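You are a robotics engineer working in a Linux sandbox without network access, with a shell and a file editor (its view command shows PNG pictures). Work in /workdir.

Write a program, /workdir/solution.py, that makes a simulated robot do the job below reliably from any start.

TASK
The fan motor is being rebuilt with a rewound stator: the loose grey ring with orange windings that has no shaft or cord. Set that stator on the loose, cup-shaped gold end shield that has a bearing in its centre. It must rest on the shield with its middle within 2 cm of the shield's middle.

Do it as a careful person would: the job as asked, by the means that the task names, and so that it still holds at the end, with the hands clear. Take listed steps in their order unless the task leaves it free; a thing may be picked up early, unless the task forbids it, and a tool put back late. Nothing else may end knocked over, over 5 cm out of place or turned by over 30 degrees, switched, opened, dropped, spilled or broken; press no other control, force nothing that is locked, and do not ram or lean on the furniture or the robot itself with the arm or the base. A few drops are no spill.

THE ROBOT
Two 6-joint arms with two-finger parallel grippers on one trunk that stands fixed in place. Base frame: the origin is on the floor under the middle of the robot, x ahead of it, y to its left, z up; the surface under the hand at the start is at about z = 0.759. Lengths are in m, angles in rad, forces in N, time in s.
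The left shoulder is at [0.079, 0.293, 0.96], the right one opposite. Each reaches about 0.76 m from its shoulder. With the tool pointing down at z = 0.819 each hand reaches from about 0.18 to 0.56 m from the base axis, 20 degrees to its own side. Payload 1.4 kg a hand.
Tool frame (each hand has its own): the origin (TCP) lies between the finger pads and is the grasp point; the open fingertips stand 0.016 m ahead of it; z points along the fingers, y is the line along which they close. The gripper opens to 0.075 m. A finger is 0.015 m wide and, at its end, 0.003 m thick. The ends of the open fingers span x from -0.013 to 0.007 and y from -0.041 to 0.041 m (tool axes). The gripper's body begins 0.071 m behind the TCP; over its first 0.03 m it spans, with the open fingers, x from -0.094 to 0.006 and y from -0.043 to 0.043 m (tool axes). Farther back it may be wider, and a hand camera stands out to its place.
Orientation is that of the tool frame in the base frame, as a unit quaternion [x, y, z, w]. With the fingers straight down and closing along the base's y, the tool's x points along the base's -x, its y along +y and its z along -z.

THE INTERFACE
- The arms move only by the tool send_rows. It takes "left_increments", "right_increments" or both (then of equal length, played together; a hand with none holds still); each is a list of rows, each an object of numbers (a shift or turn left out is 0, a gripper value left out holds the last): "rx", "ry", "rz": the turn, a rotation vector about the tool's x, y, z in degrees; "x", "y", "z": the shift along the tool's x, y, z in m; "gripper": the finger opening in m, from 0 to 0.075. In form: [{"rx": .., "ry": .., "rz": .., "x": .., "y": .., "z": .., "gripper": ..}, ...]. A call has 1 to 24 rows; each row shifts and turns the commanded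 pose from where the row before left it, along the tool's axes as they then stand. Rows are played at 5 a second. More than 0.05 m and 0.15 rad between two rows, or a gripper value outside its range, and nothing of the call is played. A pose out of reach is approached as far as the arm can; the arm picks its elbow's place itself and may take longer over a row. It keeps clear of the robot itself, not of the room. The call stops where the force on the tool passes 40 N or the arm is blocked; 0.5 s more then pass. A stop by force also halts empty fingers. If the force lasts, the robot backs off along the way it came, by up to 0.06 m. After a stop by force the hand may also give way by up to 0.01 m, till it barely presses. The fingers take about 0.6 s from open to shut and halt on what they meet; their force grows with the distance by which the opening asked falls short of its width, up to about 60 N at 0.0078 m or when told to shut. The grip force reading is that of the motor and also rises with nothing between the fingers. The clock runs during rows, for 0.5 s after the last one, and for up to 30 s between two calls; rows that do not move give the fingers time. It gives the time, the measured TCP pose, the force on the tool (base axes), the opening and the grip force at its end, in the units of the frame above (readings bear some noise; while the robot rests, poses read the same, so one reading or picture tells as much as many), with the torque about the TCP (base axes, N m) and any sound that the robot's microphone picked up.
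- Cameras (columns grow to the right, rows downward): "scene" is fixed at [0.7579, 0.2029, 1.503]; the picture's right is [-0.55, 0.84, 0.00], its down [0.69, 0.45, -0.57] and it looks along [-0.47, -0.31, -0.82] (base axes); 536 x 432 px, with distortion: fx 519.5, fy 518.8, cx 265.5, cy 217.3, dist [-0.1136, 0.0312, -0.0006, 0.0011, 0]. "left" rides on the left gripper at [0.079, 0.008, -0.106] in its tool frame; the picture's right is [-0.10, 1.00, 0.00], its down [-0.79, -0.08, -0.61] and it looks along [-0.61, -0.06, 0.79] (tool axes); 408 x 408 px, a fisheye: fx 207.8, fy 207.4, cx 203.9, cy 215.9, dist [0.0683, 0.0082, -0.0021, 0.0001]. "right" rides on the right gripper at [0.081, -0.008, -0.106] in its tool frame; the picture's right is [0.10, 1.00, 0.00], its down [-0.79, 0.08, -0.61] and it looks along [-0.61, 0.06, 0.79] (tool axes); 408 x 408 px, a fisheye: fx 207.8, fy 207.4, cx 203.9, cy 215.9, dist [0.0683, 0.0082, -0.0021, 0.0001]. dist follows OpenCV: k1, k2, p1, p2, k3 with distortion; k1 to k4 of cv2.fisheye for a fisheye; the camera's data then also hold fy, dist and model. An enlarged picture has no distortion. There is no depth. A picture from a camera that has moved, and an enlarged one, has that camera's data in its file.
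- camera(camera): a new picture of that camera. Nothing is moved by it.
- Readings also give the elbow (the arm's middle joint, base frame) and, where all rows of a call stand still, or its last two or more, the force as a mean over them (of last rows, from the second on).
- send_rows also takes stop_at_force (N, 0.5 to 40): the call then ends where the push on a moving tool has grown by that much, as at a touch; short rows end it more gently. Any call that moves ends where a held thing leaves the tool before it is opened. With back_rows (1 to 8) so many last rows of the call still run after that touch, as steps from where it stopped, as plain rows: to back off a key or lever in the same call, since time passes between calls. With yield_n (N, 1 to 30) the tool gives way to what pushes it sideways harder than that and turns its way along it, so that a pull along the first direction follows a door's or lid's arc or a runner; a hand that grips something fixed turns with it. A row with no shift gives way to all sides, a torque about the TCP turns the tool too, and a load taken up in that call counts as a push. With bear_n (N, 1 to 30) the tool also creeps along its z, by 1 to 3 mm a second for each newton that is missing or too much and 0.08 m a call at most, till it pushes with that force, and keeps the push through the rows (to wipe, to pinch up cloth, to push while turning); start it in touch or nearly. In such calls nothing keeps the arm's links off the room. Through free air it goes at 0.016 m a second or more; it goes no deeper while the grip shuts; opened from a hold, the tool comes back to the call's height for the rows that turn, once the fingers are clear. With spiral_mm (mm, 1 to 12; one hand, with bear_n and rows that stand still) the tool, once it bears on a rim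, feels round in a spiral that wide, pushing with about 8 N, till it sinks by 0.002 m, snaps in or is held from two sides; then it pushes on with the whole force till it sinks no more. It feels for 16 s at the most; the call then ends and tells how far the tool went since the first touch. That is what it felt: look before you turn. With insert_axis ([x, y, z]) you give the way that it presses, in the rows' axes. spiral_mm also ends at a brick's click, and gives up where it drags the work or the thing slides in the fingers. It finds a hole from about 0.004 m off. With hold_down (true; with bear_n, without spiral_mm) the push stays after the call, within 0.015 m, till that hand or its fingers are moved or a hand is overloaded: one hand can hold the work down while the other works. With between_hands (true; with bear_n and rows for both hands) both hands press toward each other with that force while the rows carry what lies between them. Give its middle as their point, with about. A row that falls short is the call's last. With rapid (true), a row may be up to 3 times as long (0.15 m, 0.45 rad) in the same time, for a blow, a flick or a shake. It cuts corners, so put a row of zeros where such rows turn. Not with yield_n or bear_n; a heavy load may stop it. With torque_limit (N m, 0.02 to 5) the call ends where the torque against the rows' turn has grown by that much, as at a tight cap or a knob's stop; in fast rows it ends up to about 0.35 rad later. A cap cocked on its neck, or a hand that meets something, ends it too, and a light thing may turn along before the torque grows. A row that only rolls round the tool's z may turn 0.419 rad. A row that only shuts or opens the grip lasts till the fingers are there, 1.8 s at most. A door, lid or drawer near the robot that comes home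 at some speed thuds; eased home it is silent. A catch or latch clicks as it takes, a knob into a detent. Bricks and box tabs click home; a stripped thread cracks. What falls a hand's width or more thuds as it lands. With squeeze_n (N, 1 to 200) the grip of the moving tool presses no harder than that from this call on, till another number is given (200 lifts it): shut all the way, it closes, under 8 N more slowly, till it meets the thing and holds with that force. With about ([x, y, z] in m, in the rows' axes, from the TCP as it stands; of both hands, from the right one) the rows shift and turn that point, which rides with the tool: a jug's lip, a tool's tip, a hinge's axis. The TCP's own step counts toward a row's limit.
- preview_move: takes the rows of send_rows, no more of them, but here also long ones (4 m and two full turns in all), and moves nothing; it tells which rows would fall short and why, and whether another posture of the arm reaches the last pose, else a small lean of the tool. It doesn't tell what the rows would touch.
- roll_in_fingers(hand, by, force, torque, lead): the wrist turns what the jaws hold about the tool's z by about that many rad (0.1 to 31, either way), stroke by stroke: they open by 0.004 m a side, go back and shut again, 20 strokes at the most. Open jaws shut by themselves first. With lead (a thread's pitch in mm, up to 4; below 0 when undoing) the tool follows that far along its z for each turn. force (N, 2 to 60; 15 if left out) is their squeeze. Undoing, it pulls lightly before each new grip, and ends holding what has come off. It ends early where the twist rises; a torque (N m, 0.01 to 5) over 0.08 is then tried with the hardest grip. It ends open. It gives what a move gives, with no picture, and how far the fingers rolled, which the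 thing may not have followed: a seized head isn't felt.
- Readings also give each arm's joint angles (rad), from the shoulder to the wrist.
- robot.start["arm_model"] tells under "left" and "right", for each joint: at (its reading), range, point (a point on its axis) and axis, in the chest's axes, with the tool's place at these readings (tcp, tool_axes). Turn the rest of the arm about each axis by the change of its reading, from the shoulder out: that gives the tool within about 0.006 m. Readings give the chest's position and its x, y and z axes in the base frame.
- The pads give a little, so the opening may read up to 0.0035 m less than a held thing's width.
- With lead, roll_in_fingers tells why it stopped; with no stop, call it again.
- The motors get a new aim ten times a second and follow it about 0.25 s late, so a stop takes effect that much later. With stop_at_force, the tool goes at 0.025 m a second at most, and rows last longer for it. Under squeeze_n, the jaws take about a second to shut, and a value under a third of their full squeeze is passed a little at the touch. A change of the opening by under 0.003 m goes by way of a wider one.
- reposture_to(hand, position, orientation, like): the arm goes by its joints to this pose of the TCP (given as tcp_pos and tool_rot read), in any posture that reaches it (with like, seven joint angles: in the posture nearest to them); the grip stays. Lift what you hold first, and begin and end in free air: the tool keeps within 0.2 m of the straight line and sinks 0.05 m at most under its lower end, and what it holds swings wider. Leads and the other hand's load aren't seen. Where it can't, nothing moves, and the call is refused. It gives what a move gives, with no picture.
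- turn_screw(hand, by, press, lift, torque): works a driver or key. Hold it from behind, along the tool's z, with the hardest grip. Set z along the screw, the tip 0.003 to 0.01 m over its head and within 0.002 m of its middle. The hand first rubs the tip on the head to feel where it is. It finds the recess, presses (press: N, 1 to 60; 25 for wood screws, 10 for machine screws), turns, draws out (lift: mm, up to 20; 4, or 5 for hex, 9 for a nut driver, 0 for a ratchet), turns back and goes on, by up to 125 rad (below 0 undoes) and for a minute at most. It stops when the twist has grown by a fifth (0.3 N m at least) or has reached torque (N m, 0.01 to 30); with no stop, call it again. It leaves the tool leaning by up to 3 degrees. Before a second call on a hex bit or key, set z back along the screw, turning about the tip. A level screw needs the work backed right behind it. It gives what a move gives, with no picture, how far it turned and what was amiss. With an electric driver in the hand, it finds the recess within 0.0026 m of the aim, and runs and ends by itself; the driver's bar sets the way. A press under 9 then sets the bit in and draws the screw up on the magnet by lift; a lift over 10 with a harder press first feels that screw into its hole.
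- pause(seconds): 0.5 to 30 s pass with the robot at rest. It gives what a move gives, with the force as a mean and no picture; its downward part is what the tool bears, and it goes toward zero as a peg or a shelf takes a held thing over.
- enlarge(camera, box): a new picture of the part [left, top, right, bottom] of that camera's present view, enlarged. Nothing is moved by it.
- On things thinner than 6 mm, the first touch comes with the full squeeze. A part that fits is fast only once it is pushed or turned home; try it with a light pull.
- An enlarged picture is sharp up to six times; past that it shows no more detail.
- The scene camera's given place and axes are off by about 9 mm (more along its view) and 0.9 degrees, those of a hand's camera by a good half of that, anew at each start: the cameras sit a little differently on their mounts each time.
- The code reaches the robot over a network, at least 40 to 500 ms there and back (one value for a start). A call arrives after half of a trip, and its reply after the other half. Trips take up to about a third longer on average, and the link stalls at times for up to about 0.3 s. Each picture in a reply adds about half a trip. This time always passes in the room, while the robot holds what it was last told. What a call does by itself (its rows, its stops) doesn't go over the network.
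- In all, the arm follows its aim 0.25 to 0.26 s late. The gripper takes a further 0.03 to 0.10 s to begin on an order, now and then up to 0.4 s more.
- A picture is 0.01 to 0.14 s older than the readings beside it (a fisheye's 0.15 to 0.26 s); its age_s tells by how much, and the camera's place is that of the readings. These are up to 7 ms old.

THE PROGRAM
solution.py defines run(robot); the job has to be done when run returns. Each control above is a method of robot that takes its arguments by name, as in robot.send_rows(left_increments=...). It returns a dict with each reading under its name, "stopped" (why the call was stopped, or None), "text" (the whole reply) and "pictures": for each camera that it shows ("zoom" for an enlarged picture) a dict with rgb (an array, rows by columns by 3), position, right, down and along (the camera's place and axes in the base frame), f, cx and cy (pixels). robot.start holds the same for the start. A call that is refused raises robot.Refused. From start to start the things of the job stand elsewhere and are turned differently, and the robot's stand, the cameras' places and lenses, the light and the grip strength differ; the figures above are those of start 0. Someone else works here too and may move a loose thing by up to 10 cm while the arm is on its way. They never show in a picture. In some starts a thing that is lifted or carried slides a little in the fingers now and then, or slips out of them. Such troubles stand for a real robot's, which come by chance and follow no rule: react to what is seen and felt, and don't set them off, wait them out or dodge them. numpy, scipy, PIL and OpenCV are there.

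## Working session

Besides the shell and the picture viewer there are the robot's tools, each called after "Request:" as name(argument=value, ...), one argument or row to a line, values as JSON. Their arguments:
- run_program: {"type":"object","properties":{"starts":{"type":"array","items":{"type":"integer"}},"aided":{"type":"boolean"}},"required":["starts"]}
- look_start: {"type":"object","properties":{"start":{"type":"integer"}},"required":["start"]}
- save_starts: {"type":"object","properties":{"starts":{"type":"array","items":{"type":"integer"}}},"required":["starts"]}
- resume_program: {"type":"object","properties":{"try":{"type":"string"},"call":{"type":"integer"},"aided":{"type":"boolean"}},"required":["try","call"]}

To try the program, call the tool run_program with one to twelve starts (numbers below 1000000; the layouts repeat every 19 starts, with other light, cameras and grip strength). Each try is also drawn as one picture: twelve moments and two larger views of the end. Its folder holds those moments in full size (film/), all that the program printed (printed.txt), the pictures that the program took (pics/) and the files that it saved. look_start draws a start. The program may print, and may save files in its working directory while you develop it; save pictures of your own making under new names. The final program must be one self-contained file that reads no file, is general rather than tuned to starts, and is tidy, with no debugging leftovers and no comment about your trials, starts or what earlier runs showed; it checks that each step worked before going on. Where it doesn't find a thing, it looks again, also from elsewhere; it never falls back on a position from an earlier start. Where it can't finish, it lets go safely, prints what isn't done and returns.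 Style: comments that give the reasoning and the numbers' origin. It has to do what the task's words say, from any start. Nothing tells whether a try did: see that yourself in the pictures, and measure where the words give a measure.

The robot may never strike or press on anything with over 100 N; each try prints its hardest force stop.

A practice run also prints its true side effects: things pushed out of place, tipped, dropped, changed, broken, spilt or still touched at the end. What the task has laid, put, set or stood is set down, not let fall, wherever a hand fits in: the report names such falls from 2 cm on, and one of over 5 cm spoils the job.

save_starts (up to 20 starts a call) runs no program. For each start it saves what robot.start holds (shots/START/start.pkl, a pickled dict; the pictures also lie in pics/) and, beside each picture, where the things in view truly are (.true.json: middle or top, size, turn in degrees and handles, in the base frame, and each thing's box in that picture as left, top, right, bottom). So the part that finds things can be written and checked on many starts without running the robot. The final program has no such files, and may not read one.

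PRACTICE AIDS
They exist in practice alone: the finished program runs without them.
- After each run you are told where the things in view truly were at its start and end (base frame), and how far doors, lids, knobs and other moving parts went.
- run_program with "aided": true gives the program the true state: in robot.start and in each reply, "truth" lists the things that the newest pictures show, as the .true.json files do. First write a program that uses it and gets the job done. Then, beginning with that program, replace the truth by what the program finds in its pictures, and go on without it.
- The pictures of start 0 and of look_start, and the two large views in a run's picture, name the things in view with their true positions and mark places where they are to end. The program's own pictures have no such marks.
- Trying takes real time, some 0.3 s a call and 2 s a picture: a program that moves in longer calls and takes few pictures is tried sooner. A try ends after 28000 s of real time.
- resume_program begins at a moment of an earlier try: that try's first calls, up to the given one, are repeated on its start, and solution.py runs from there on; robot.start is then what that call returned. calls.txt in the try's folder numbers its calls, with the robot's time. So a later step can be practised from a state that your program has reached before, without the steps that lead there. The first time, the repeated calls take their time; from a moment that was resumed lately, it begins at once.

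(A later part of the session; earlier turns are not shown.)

```bash
cd /workdir; ls; cat mk.sh; wc -l src/*; cat src/c_job.py
```

```text
dev
mk.sh
pics
runs
shots
solution.py
solution_keep.py
src
src_v1
src_v2
src_v3
start0
#!/bin/sh
# mk.sh dev : with logging;  mk.sh : the final program
cd /workdir
if [ "$1" = dev ]; then cat src/a_vision.py src/b_robot.py src/c_job.py src/z_dev.py $2 > solution.py; else cat src/a_vision.py src/b_robot.py src/c_job.py > solution.py; fi
python3 -c "import ast;ast.parse(open('solution.py').read())"
  541 src/a_vision.py
  212 src/b_robot.py
  442 src/c_job.py
   17 src/x_exp.py
   15 src/x_moved.py
   13 src/x_prev.py
   72 src/z_dev.py
 1312 total


# ---------------------------------------------------------------- The job

# Where the middle of the upper winding is pinched, in the tool frame. This centres it on the pads
# and leaves the fingertips 1 to 3 mm over the stack at any lean that is used.
PINCH = np.array([0, 0, 10.7]) * MM
HELD = (54 * MM, 68 * MM)  # Openings that mean the winding: 64 mm wide, less the give of the pads.
# A lean of 20 degrees keeps the gripper's body from overhanging the stator, and lets the camera look
# under it. More lean reaches farther, until at 48 degrees the camera comes down to the height of
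# the parts; less lean keeps the hand and its sight off the robot's own stand.
LEANS = np.array([20, 24, 28, 32, 36, 40, 44, 48, 10, 0, -10]) * DEG
# The least elbow angle, the radius round a part that the stand may not hide, and the room to be left
# behind the hand. They leave 7, 4 and 1 cm of reach to spare; the straighter the arm, the worse it aims.
MARGINS = (1.3, 36 * MM, 12 * MM), (1.0, 36 * MM, 12 * MM), (0.6, 10 * MM, 0.0)
CARRY = 38 * MM  # Height of the stator's foot: 14 mm more than the shield, yet no great fall.
BEYOND = 40 * MM  # Held this far past the shield, the stator lets the camera see the bearing.
BESIDE = 0.10  # At this distance the parts' corners are 1 cm apart.
TILT = 8 * DEG  # For the entry; the winding's 1 mm of play in the cup allows 15 degrees.
# Where the tool has to get at a place: how far past it, how high over the bench, how much tilted.
TO_PASS = [(0.0, 0.075, 0.0)]
TO_STAND = [(0.0, 0.10, 0.0), (0.0, 0.043, 0.0)]
TO_ENTER = [(BEYOND, 0.085, 0.0), (0.0, 0.085, TILT), (0.0, 0.05, TILT), (0.0, 0.05, 0.0)]
SEATED = (STATOR.STACK - STATOR.REST) / MM  # The foot over the cup's mouth with the stack on the flange, in mm.
HOME = SEATED + 2.8  # That much allows for the error of measuring it.
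DEEP = SEATED + 7  # From here down the winding's widest part is inside the cup.
ASKEW = 11 * DEG  # A part that seems tilted by more truly is: hand and camera together err by 8 at most.
NEAREST = 0.25  # Nearer to the shoulder's axis, the hand's camera would meet the arm's own foot.
ROUNDS = 12


def upright(pose):
    return angle_between(pose.axis, UP) < ASKEW


class Job:
    def __init__(self, robot):
        self.arms = [Arm(robot, "right"), Arm(robot, "left")]
        self.scene = Camera(robot, "scene")
        self.arm = None  # The working arm, with its lean and the heading of its tool.
        self.lean = self.yaw = 0.0
        self.stator = self.shield = None  # Their poses as last seen.
        self.grasp = None  # The stator's pose in the tool frame while it is held.
        self.aloft = False  # Whether it has been lifted, so that it would fall if let go.
        self.bench = BENCH_Z  # Its height as the working arm reads it.
        self.source = None  # Where the stator last stood on the bench.
        self.failed = []  # The leans and arms with which it was not got up, or not seated flat.

    # ------------------------------------------------------------ Searching

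    def genuine(self, view, part, score, pose):
        """Whether a fit is of the part itself, and not of clutter or of a part that is like it."""
        if part is SHIELD:  # Other gold cups have no bearing, whose races are half as bright again as its seal.
            return score > TRUSTED and upright(pose) and SHIELD.bearing_contrast(view, pose) > 0.2
        # The old motor's stator lies on its side. Only the shield can hold the loose one askew.
        on_shield = self.shield and level_distance(pose.pos, self.shield.pos) < BESIDE
        return score > (TRUSTED if upright(pose) or on_shield else SURE) and pose.axis @ UP > np.cos(35 * DEG)

    def search(self, part, cameras):
        """The part's pose from whichever of these cameras shows it, or None."""
        middle = np.array([0.4, 0.0, BENCH_Z + part.REST])  # 0.7 m round this covers both arms' reach.
        likely = [(strength, camera, point) for camera in cameras
                  for strength, point in spot(camera.whole(), part, middle, 0.7, 4)
                  if min(level_distance(point, arm.base) for arm in self.arms) < 0.74]
        for _, camera, point in sorted(likely, key=lambda entry: -entry[0])[:5]:
            view = camera.zoom(point, 80 * MM)
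            if view:
                score, pose = locate(view, part, Pose(np.eye(3), point), 30 * MM)
                if self.genuine(view, part, score, pose):
                    return view.at_height(pose, middle[2]) if upright(pose) else pose
        return None

    def cameras(self):
        return [self.scene] + [arm.camera for arm in self.arms if not arm.folded]

    def find(self, part):
        """Search with empty hands: as they stand, with them out of the way, then looking about."""
        pose = self.search(part, self.cameras())
        if pose:
            return pose
        for arm in self.arms:
            arm.fold()
        pose = self.search(part, [self.scene])
        if pose:
            return pose
        for arm in self.arms:
            for yaw in (0, -50, 50):  # A hand's starting place is known to be free; it turns there.
                arm.move(Pose(tool_axes(yaw * DEG, 10 * DEG), arm.start.pos), 0.15)
                pose = self.search(part, [arm.camera])
                if pose:
                    return pose
            arm.fold()
        raise Setback(f"the {part.name} is nowhere to be seen")

    # ------------------------------------------------------------ Choosing a posture

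    def approaches(self, arm, point, lean, stations, margins):
        """The headings, each with its tool poses, at which the arm reaches and sees a place."""
        elbow, radius, room = margins
        place, found = np.r_[point[:2], self.bench], []
        ring = place + circle(radius, STATOR.REST, 12)[0]
        for aside in (0, -15, 15, -30, 30, -45, 45):
            yaw = np.arctan2(*(place - arm.base)[1::-1]) + aside * DEG
            poses = [Pose(tool_axes(yaw, lean - tilt), place + past * heading(yaw) + height * UP)
                     for past, height, tilt in stations]
            if not any(screened(STAND, ring, pose(arm.camera.mount.pos), 0.0).any() for pose in poses):
                if not all(arm.reaches(pose, elbow) for pose in poses):
                    break  # Turning farther aside would only shorten the reach.
                found.append((yaw, poses + [Pose(pose.rot, pose.pos - room * heading(yaw)) for pose in poses]))
        return found

    @staticmethod
    def first_clear(arm, approaches):
        return next((yaw for yaw, poses in approaches if arm.clears(poses)), None)

    def choose_posture(self):
        """The arm and the lean that serve both parts, or failing that, the stator alone."""
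        stator, shield = self.stator.pos, self.shield.pos
        arms = sorted(self.arms, key=lambda arm: max(level_distance(p, arm.base) for p in (stator, shield)))
        # The arms place things up to 3 cm apart, so the one that has begun goes on if it can.
        groups = [[self.arm], arms] if self.arm else [arms]
        options = [(both, margins, lean, arm) for both in (True, False) for group in groups
                   for margins, lean, arm in product(MARGINS, LEANS, group)]
        for both, margins, lean, arm in sorted(options, key=lambda option: self.failed.count(option[2:])):
            places = [self.approaches(arm, stator, lean, TO_STAND, margins)]
            if both and places[0]:
                places.append(self.approaches(arm, shield, lean, TO_ENTER, margins))
            if all(places):
                self.arms[arm is self.arms[0]].fold()
                yaws = [self.first_clear(arm, place) for place in places]
                if None not in yaws:
                    self.arm, self.lean, self.yaw = arm, lean, yaws[0]
                    return
        raise Setback("the stator is out of reach")

    def heading_for(self, point, stations):
        """The working arm's heading for a place, at the lean that keeps the held stator level."""
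        lean = np.arctan2(-self.grasp.axis[0], -self.grasp.axis[2])
        for margins in MARGINS:
            yaw = self.first_clear(self.arm, self.approaches(self.arm, point, lean, stations, margins))
            if yaw is not None:
                return yaw
        raise Setback(f"the {self.arm.hand} arm does not reach on with this grip")

    # ------------------------------------------------------------ Picking up

    def on_bench(self, stator):
        """Whether the stator stands upright and free of the shield; each is 72 mm across."""
        return level_distance(stator.pos, self.shield.pos) > 65 * MM and upright(stator)

    def pinch_pose(self):
        rot = swing(UP, self.stator.axis) @ tool_axes(self.yaw, self.lean)
        return Pose(rot, self.stator(STATOR.COIL_Z * UP) - rot @ PINCH)

    def see_stator(self, half, measure=track):
        """Measure the standing stator with the hand's camera; False if it is not where it was."""
        view = self.arm.camera.zoom(self.stator.pos, half)
        score, pose = measure(view, STATOR, self.stator) if view else (0.0, self.stator)
        if not self.genuine(view, STATOR, score, pose):
            return False
        self.stator = self.arm.level(pose) if self.on_bench(pose) else pose
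        return True

    def hover(self):
        """Bring the open hand 10 cm over the stator, following it if it has been moved."""
        for _ in range(4):
            self.choose_posture()
            over = self.stator.pos
            self.arm.move(self.pinch_pose().raised(0.10), 0.15)
            self.arm.calibrate()
            if not self.see_stator(95 * MM, partial(locate, radius=70 * MM)):
                self.stator = self.find(STATOR)
            elif level_distance(self.stator.pos, over) < 15 * MM and self.arm.calibrated:
                return
        raise Setback("the hand's camera does not make out the stator and the fingers")

    def line_up(self, height, tolerance):
        """Bring the open hand to this height over the pinch, within mm ahead, to the side and up."""
        for _ in range(5):
            self.arm.move(self.pinch_pose().raised(height), 0.05, within=2 * MM)
            if not self.see_stator(62 * MM):
                raise Setback("the stator is no longer under the hand")
            miss = (self.arm.tool.pos - self.pinch_pose().raised(height).pos) @ turn(UP * self.yaw) / MM
            if (abs(miss) < tolerance).all():
                return
            if height < STATOR.REST and abs(miss[1]) > 6:
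                raise Setback("the stator is not between the fingers")
        raise Setback("the hand does not settle at the stator")

    def pick_up(self):
        self.hover()
        arm = self.arm
        # The open fingers clear the winding by 5 mm a side: line up 3 cm over it, then go down.
        self.line_up(30 * MM, [4, 2.5, 6])
        for height in (0.5 * MM, 3 * MM):
            self.line_up(height, [3, 3.5, 1.7])
            stator = arm.tool.inverse() * self.stator
            arm.grip(0.0)
            if arm.opening < HELD[1]:
                break
            arm.grip(Arm.OPEN)  # The very tips have caught the stack, which is 73 mm wide.
        self.grasp = stator
        if self.on_bench(self.stator) or self.source is None:
            self.source = self.foot
            self.bench = self.source[2]
        self.see_held()
        self.aloft = True
        self.lift()
        self.see_held()

    # ------------------------------------------------------------ Carrying

    @property
    def foot(self):
        return (self.arm.tool * self.grasp)(STATOR.FOOT)

    def feel_held(self):
        if not HELD[0] < self.arm.opening < HELD[1]:
            raise Setback("the stator is not in the fingers")

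    def see_held(self, point=None, half=65 * MM):
        """Measure the stator in the fingers, where it may have slid; gives the view."""
        self.feel_held()
        arm = self.arm
        view = arm.camera.zoom((arm.tool * self.grasp).pos if point is None else point, half)
        score, pose = track(view, STATOR, arm.tool * self.grasp) if view else (0.0, None)
        self.feel_held()
        if score < TRUSTED:
            raise Setback("the stator cannot be made out in the fingers")
        self.grasp = arm.tool.inverse() * pose
        # The pads cover some 12 mm of the winding; half of that off, a fresh grip is safer.
        slid = np.linalg.norm(self.grasp(STATOR.COIL_Z * UP) - PINCH)
        if slid > 7 * MM or angle_between(self.grasp.axis, tool_axes(0, self.lean)[2]) > 15 * DEG:
            raise Setback("the stator has slid in the fingers")
        view.screens.append((STATOR, pose))
        return view

    def bring(self, foot, speed, tilt=0.0, **options):
        """Move the held stator's foot to a point, level or with its far side tilted down."""
        rot = tool_axes(self.yaw, self.lean)
        rot = swing(rot @ self.grasp.axis, UP * np.cos(tilt) + heading(self.yaw) * np.sin(tilt)) @ rot
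        self.arm.move(Pose(rot, foot - rot @ self.grasp(STATOR.FOOT)), speed, **options)

    def lift(self):
        """Raise the foot straight up to the height for carrying, unless it is there already."""
        rise = self.bench + CARRY - self.foot[2]
        if rise > 2 * MM:
            self.arm.move(self.arm.tool.raised(rise), 0.04, within=4 * MM, load=1.0)

    def carry(self, point, stations, look=True):
        """Take the stator to the first of these stations, by short legs, so that a slip shows early."""
        self.lift()
        legs = int(level_distance(self.foot, point) / 0.15) + 1
        for place in np.linspace(self.foot, point, legs + 1)[1:-1]:
            out = (place - self.arm.base) * [1, 1, 0]
            place += unit(out) * max(0.0, NEAREST - np.linalg.norm(out))
            self.yaw = self.heading_for(place, TO_PASS)
            self.bring(np.r_[place[:2], self.bench + CARRY], 0.1, within=6 * MM)
            if look:
                self.see_held()
        self.yaw = self.heading_for(point, stations)
        self.bring(np.r_[point[:2], self.bench + CARRY] + stations[0][0] * heading(self.yaw), 0.1, within=6 * MM)

    def reach_shield(self):
        """Hold the stator just past the shield and measure that whole, following it if it has been moved."""
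        for aside in (0, 0, 1, -1, 0):
            # Where it is not seen, the stator may hide it; so the next looks are from either side.
            aim = self.shield.pos
            self.carry(aim + aside * 60 * MM * heading(self.yaw + np.pi / 2), TO_ENTER)
            view = self.see_held(aim + 15 * MM * heading(self.yaw), 85 * MM)
            score, pose = locate(view, SHIELD, self.shield, 40 * MM)
            if score > TRUSTED and upright(pose):
                self.shield = self.arm.level(pose)
                self.bench = self.shield.pos[2] - SHIELD.REST
                if not aside and level_distance(self.shield.pos, aim) < 25 * MM:
                    return
            else:
                self.shield = self.search(SHIELD, self.cameras()) or self.shield
        raise Setback("the hand's camera does not make out the end shield")

    # ------------------------------------------------------------ Setting down

    def step_to(self, offset, speed=0.015, tilt=TILT):
        """Bring the foot to an offset from the middle of the cup's mouth, and see where it has got to.

        Both are in mm: ahead, to the left, up. With the two parts in one picture, that is good to
        1 mm. If too little of the shield shows, it is taken to be where it was last seen.
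        """
        axes = turn(UP * self.yaw)
        self.bring(self.shield.pos + axes @ offset * MM, speed, tilt)
        view = self.see_held(self.shield.pos + 15 * MM * UP, 70 * MM)
        score, pose = follow(view, SHIELD, self.shield)
        if score > SURE:
            self.shield = pose
        return (self.foot - self.shield.pos) @ axes / MM

    def dip(self):
        """Hang the tilted winding's far side into the mouth, 5 mm short of its middle; gives the offset.

        There it has room to spare. The arm ends each step up to 4 mm too high or low, hence the repeats.
        """
        x, y, z = self.step_to([-5, 0, 15], 0.05)
        for _ in range(5):
            if abs(y) > 1.5 or abs(x + 5) > 4:
                x, y, z = self.step_to([np.clip(x, -7, -3), 0, max(z, 11)])
        x, y, z = self.step_to([-5, 0, 0], 0.02)
        for _ in range(4):
            if z > 2 or abs(y) > 1.3:
                x, y, z = self.step_to([min(x, -4), 0, z - 4 * (z > 2)])
        return x, y, z

    def enter(self):
        """One try at letting the lower winding into the cup; whether the stack then lies on the flange.

        It has under 1 mm of play, less than the arm can aim. But once it dips in and is pushed ahead,
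        the round wall centres it, if it is less than 2 mm off to the side. At -5 its near side comes
        down to the rim. Pressed on from there it would wedge, so it is levelled first.
        """
        x, y, z = self.dip()
        if z > 3 or abs(y) > 2.5:
            return False
        x, y, z = self.step_to([5, -0.5 * y, -5.5], 0.012)
        for _ in range(3):
            if x > 4:  # It has ridden over the far rim.
                return False
            if x < -1 or (z > -4 and not self.arm.presses):
                x, y, z = self.step_to([x + 3, 0, min(z, -5.5)], 0.012)
        return self.lower(*self.step_to([x + 1, y, z - 1], tilt=0.0))

    def sink(self, x, y, z):
        """Go down from this offset until something bears the stator; gives the offset and the mm of press."""
        press = 0.0
        for _ in range(8):
            before, goal = z, max(z - 6, SEATED - 3)
            x, y, z = self.step_to([x, y, goal], tilt=0.0)
            stalled = z > before - 1.5
            press = press * stalled + z - goal
            if stalled and (z < HOME or press > 9):  # 9 mm are more than the arm trails in free air.
                break
        return x, y, z, press

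    def lower(self, x, y, z):
        """Let the level stator down into its seat; whether it is then deep in the cup.

        Where the winding rubs the wall it can catch, 5 mm short, and pressing on would only shove
        the shield. So it backs off the far wall on its way; if caught, it rises and tries another side.
        """
        x, y, z, press = self.sink(x - 2.5, y, z)
        for ahead, left in ((-4, 0), (0, 3), (0, -3)):
            if HOME <= z < DEEP:
                x, y, z = self.step_to([x, y, z + press + 4], tilt=0.0)
                x, y, z, press = self.sink(*self.step_to([x + ahead, y + left, z], tilt=0.0))
        return z < DEEP and np.hypot(x, y) < 5

    def set_on_shield(self):
        for _ in range(5):
            self.reach_shield()
            if self.enter():
                return self.release()
        raise Setback("the winding does not go into the cup")

    def put_aside(self):
        """Stand the held stator on the bench: right here, beside the shield, or else where it came from."""
        if level_distance(self.foot, self.shield.pos) < BESIDE:
            away = unit((self.source - self.shield.pos) * [1, 1, 0])
            for place in (self.shield.pos + BESIDE * away, self.source):
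                with suppress(Setback):
                    self.feel_held()
                    self.carry(place, TO_STAND, look=False)
                    break
        self.set_down()

    def set_down(self):
        """Lower the stator by steps until the tool stays well behind: then something bears it."""
        arm, top = self.arm, self.arm.tool.pos[2]
        for depth in np.arange(0, 120, 6) * MM:
            if arm.tool.pos[2] - (top - depth) > 14 * MM or arm.opening < HELD[0] / 2:
                return
            arm.move(arm.tool.raised(-6 * MM), 0.03)

    def release(self):
        """Open the hand without a jerk and lift it straight off the winding."""
        arm = self.arm
        if self.grasp:
            self.stator, self.grasp, self.aloft = arm.tool * self.grasp, None, False
        arm.relax()
        arm.grip(Arm.OPEN)
        if arm.tool.pos[2] < self.bench + 0.12:
            arm.move(arm.tool.raised(30 * MM), 0.03)
            arm.move(arm.tool.raised(60 * MM), 0.08)

    # ------------------------------------------------------------ The whole

    def check(self):
        """With the hand clear, measure the stator once more; gives how far it is off centre.

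        From up here it hides the shield, which is taken from the last picture before letting go.
        """
        view = self.arm.camera.zoom(self.stator.pos, 75 * MM)
        score, stator = track(view, STATOR, self.stator) if view else (0.0, None)
        if score < TRUSTED:
            raise Setback("the stator is not where it was let go")
        # Seated, its middle is 7 mm over the mouth, good to 3 mm and 1 degree; on the rim it is 23 mm.
        # With one side caught on the cup's wall it tilts by 4 degrees.
        x, y, z = stator.pos - self.shield.pos
        if np.hypot(x, y) > 8 * MM or abs(z - STATOR.STACK) > 6 * MM or angle_between(stator.axis, UP) > 2.5 * DEG:
            raise Setback("the stator does not lie flat in the end shield")
        return np.hypot(x, y)

    def attempt(self):
        self.stator = self.find(STATOR)
        # A shield that the stator lies on is hidden; it is measured again once that is lifted.
        if not self.shield or self.on_bench(self.stator):
            self.shield = self.find(SHIELD)
        self.pick_up()
        self.set_on_shield()
        return self.check()

    def recover(self):
        """Leave the hand empty, open and clear, letting nothing fall."""
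        if self.arm and not self.arm.folded:
            if self.aloft:
                with suppress(Setback):
                    self.put_aside()
            else:
                self.failed.append((self.lean, self.arm))
            self.release()


def run(robot):
    job, trouble = Job(robot), None
    for round_ in range(ROUNDS + 1):
        try:
            if trouble:
                job.recover()
            if round_ < ROUNDS:
                print(f"Done: the stator rests in the end shield, {job.attempt() / MM:.0f} mm off its middle.")
                return
        except (Setback, robot.Refused) as setback:
            trouble = setback
            print(f"Setback: {trouble}.")
    print(f"Not done: the stator is not seated on the end shield, as {trouble}.")
```

```bash
cd /workdir; cat src/b_robot.py
```

```text
# ---------------------------------------------------------------- The robot

class Camera:
    """The scene camera, or the one that an arm carries."""

    def __init__(self, robot, name, arm=None):
        self.robot, self.name, self.arm = robot, name, arm
        self.lens = robot.start["pictures"][name]
        axes = np.array([self.lens[k] for k in ("right", "down", "along")], float).T
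        self.mount = Pose(Rotation.from_matrix(axes).as_matrix(), self.lens["position"])
        if arm:
            self.mount = arm.tool.inverse() * self.mount

    def view(self, picture):
        if not self.arm:
            return View(picture, self.mount)
        return View(picture, self.arm.tool * self.mount, [(Fingers(self.arm.opening), self.arm.tool)])

    def whole(self):
        return self.view(self.robot.camera(camera=self.name)["pictures"][self.name])

    def zoom(self, point, half):
        """An enlarged view that reaches half (m) to each side of a point; None if that is out of sight."""
        if self.arm:
            self.arm.settle()
        wide = self.view(self.lens)
        middle, reach = wide.project(point), half * wide.scale(point)
        if not wide.covers(middle):
            return None
        box = np.r_[np.maximum(middle - reach, 0), np.minimum(middle + reach, wide.size)]
        return self.view(self.robot.enlarge(camera=self.name, box=[int(v) for v in box])["pictures"]["zoom"])


def tool_axes(yaw, lean):
    """Fingers down, but leaning towards the heading yaw; they close across that heading."""
    return turn(UP * yaw) @ turn([0, np.pi - lean, 0])


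def line(start, end, speed):
    """Poses on from start to end, five a second and well within a row's limit of 0.15 rad."""
    delta = end - start
    count = int(max(np.linalg.norm(delta[:3]) * 5 / speed, np.linalg.norm(delta[3:]) / 0.1)) + 1
    steps = np.r_[0.4, np.ones(count), 0.4] if count > 2 else np.ones(count)  # Long moves begin and end softly.
    return [start.nudged(delta * share) for share in np.cumsum(steps) / steps.sum()]


def rows_along(poses):
    steps = [before.inverse() * after for before, after in zip(poses, poses[1:])]
    return [dict(zip(("x", "y", "z", "rx", "ry", "rz"), np.r_[s.pos, rotvec(s.rot) / DEG].tolist())) for s in steps]


class Arm:
    """One arm, aimed so that the tool, rather than the command, arrives at a goal."""
    # How far each joint trails its command by friction (rad), from sweeping it to and fro. The
    # shoulder bears the whole arm, so its friction grows with each metre of the tool's lever.
    FRICTION, DRAG = np.array([3, 1.5, 6, 5, 4, 4]) * 1e-3, np.array([0, 0.026, 0, 0, 0, 0])
    # The stator's 4 N over each joint's stiffness (N m/rad): the sag per metre of lever.
    GIVE = 4.0 / np.array([80, 80, 80, 10, 10, 10])
    OPEN = 0.075

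    def __init__(self, robot, hand):
        self.robot, self.hand, self.reading = robot, hand, robot.start
        model = robot.start["arm_model"][hand]
        limits = np.array(model["range"])
        self.free = limits[:, 1] > limits[:, 0]  # The model lists a seventh joint that is fixed.
        self.limits = limits[self.free].T
        self.limits[0, 2] = 0.4  # By the model the elbow is straight at 0.24, where it cannot be steered.
        self.home, self.points, self.axes = (np.array(model[k])[self.free] for k in ("at", "point", "axis"))
        self.chest = Pose(np.array(robot.start["chest axes"]).T, robot.start["chest position"])
        self.home_tool = Pose(np.array(model["tool_axes"]).T, model["tcp"])
        self.base = self.chest(self.points[0])
        self.skew = np.eye(3)  # The tool's true axes in those that are read; see level().
        self.start = self.tool
        self.camera = Camera(robot, hand, self)
        self.folded = self.calibrated = False
        self.reset_aim()

    def reset_aim(self):
        """Take the command to be where the arm is, as at the start or after a stop."""
        self.aim, self.way, self.load = self.joints, np.zeros(6), 0.0

    @property
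    def tool(self):
        rot = Rotation.from_quat(self.reading[self.hand + "_tool_rot"]).as_matrix()
        return Pose(rot @ self.skew, self.reading[self.hand + "_tcp_pos"])

    @property
    def joints(self):
        return np.array(self.reading[self.hand + "_joint angles"])[self.free]

    @property
    def opening(self):
        return self.reading[self.hand + "_opening"]

    @property
    def presses(self):
        """Whether the tool is pushed up: in free air the stator's weight, less friction, reads -1 to -5 N."""
        return self.reading[self.hand + "_wrist_force"][2] > 1.0

    def forward(self, joints):
        """The tool's pose as the robot would read it at these joint angles, and its Jacobian."""
        pose, axes, points = self.chest, [], []
        for rot, axis, point in zip(turn(self.axes * (joints - self.home)[:, None]), self.axes, self.points):
            axes.append(pose.rot @ axis)
            points.append(pose(point))
            pose = pose * Pose(rot, point - rot @ point)
        tool = pose * self.home_tool
        return tool, np.hstack([np.cross(axes, tool.pos - np.array(points)), axes]).T

    def inverse(self, goal, joints):
        """The joint angles near the given ones that come nearest to a goal, and by how much they miss."""
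        goal = Pose(goal.rot @ self.skew.T, goal.pos)
        weights = np.array([1, 1, 1, 0.2, 0.2, 0.2])  # A radian counts as the hand's length.
        best = least_squares(lambda q: weights * (self.forward(q)[0] - goal), np.clip(joints, *self.limits),
                             lambda q: weights[:, None] * self.forward(q)[1], self.limits, xtol=1e-5, max_nfev=30)
        return best.x, np.linalg.norm(best.fun)

    def reaches(self, goal, elbow):
        """Whether a goal can be had with the elbow at this angle or more, and no joint at its stop."""
        joints, miss = self.inverse(goal, self.home)
        return miss < MM and joints[2] > elbow and abs(joints - self.limits).min() > 0.1

    def clears(self, goals):
        """Whether the robot says that the hand gets through these poses without meeting the robot itself."""
        poses = [self.forward(self.aim)[0]] + [Pose(goal.rot @ self.skew.T, goal.pos) for goal in goals]
        return "fall short" not in self.robot.preview_move(**{self.hand + "_increments": rows_along(poses)})["text"]

    def send(self, rows):
        self.reading = self.robot.send_rows(**{self.hand + "_increments": rows})
        trouble = self.reading["stopped"] or "out of reach" in self.reading["text"] and "out of reach"
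        if trouble:
            self.reset_aim()
            raise Setback(f"the {self.hand} arm did not get through ({trouble})")

    def shift_aim(self, first, last, speed):
        """Lead the command briskly to the pose of the first joint angles, and at this speed on to the last."""
        before, start, end = (self.forward(joints)[0] for joints in (self.aim, first, last))
        rows = rows_along([before] + line(before, start, 0.12) + line(start, end, speed))
        self.folded = False
        for row in range(0, len(rows), 24):
            self.send(rows[row:row + 24])
        self.aim = last

    def lead(self, joints):
        """By how much the command has to lead these joint angles, with the present load and way."""
        levers = self.forward(joints)[1][2]
        return self.load * self.GIVE * levers + self.way * (self.FRICTION + self.DRAG * abs(levers))

    def move(self, goal, speed, within=None, load=None):
        """Go to a goal in a straight line; with within (m), correct up to twice more.

        The command leads the goal by the sag under the load (1: the stator), by the friction of each
        joint in the way that it goes, and by whatever else the tool trails it now. So against
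        something solid, each move presses harder by its own length, at 0.2 to 0.6 N a millimetre.
        The lead is taken up first, or the joints would break loose one by one and bend the path.
        """
        load = self.load if load is None else load
        for _ in range(3 if within else 1):
            now, target = (self.inverse(pose, self.joints)[0] for pose in (self.tool, goal))
            rest = self.aim - now - self.lead(now)
            # Less than 1.5 mrad is within the rounding of the readings and no reason to reverse.
            self.way = np.where(abs(target - now) > 1.5e-3, np.sign(target - now), self.way)
            self.load = load
            self.shift_aim(now + self.lead(now) + rest, target + self.lead(target) + rest, speed)
            if not within or np.linalg.norm(goal.pos - self.tool.pos) < within:
                return

    def relax(self):
        """Bring the command to where the arm is, so that it does not spring when it lets go."""
        self.shift_aim(self.aim, self.joints, 0.03)
        self.way, self.load = np.zeros(6), 0.0

    def grip(self, opening):
        self.send([{"gripper": opening}, {}])

    def settle(self):
        """A fisheye's picture is up to 0.26 s old, so the arm has to have stood still that long."""
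        self.reading = self.robot.pause(seconds=0.5)

    def fold(self):
        """Draw the hand up and back over the shoulder, out of the other arm's way."""
        if self.folded:
            return
        joints = np.r_[self.joints[0], -0.85, 2.15, 1.3, np.pi / 2, 0.0]
        tool, like = self.forward(joints)[0], np.zeros(len(self.free))
        like[self.free] = joints
        self.reading = self.robot.reposture_to(
            hand=self.hand, position=tool.pos.tolist(), like=like.tolist(),
            orientation=Rotation.from_matrix(tool.rot).as_quat().tolist())
        self.reset_aim()
        if self.reading["stopped"]:
            raise Setback(f"the {self.hand} arm was stopped: {self.reading['stopped']}")
        self.folded = True

    def calibrate(self):
        """Shift the camera's mount until it sees the fingers where they are; it is up to 2 cm off."""
        view = self.camera.zoom(self.tool(Fingers.TIP), 62 * MM)
        view.screens.clear()
        fingers = Fingers(self.opening)
        score, seen = fit(view, fingers, scan(view, fingers, self.tool, 13 * MM, 18 * MM)[1], 0.002)
        if score > TRUSTED:
            mount = self.camera.mount
            self.camera.mount, self.calibrated = Pose(mount.rot, mount.pos - self.tool.local(seen.pos)), True

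    def level(self, seen):
        """Use a part that stands upright as a spirit level for the hand; gives the part's righted pose."""
        tool = self.tool
        # By way of a rotation vector, so that rounding errors cannot build up in it.
        self.skew = turn(rotvec(self.skew @ tool.rot.T @ swing(seen.axis, UP) @ tool.rot))
        return self.tool * tool.inverse() * seen
```

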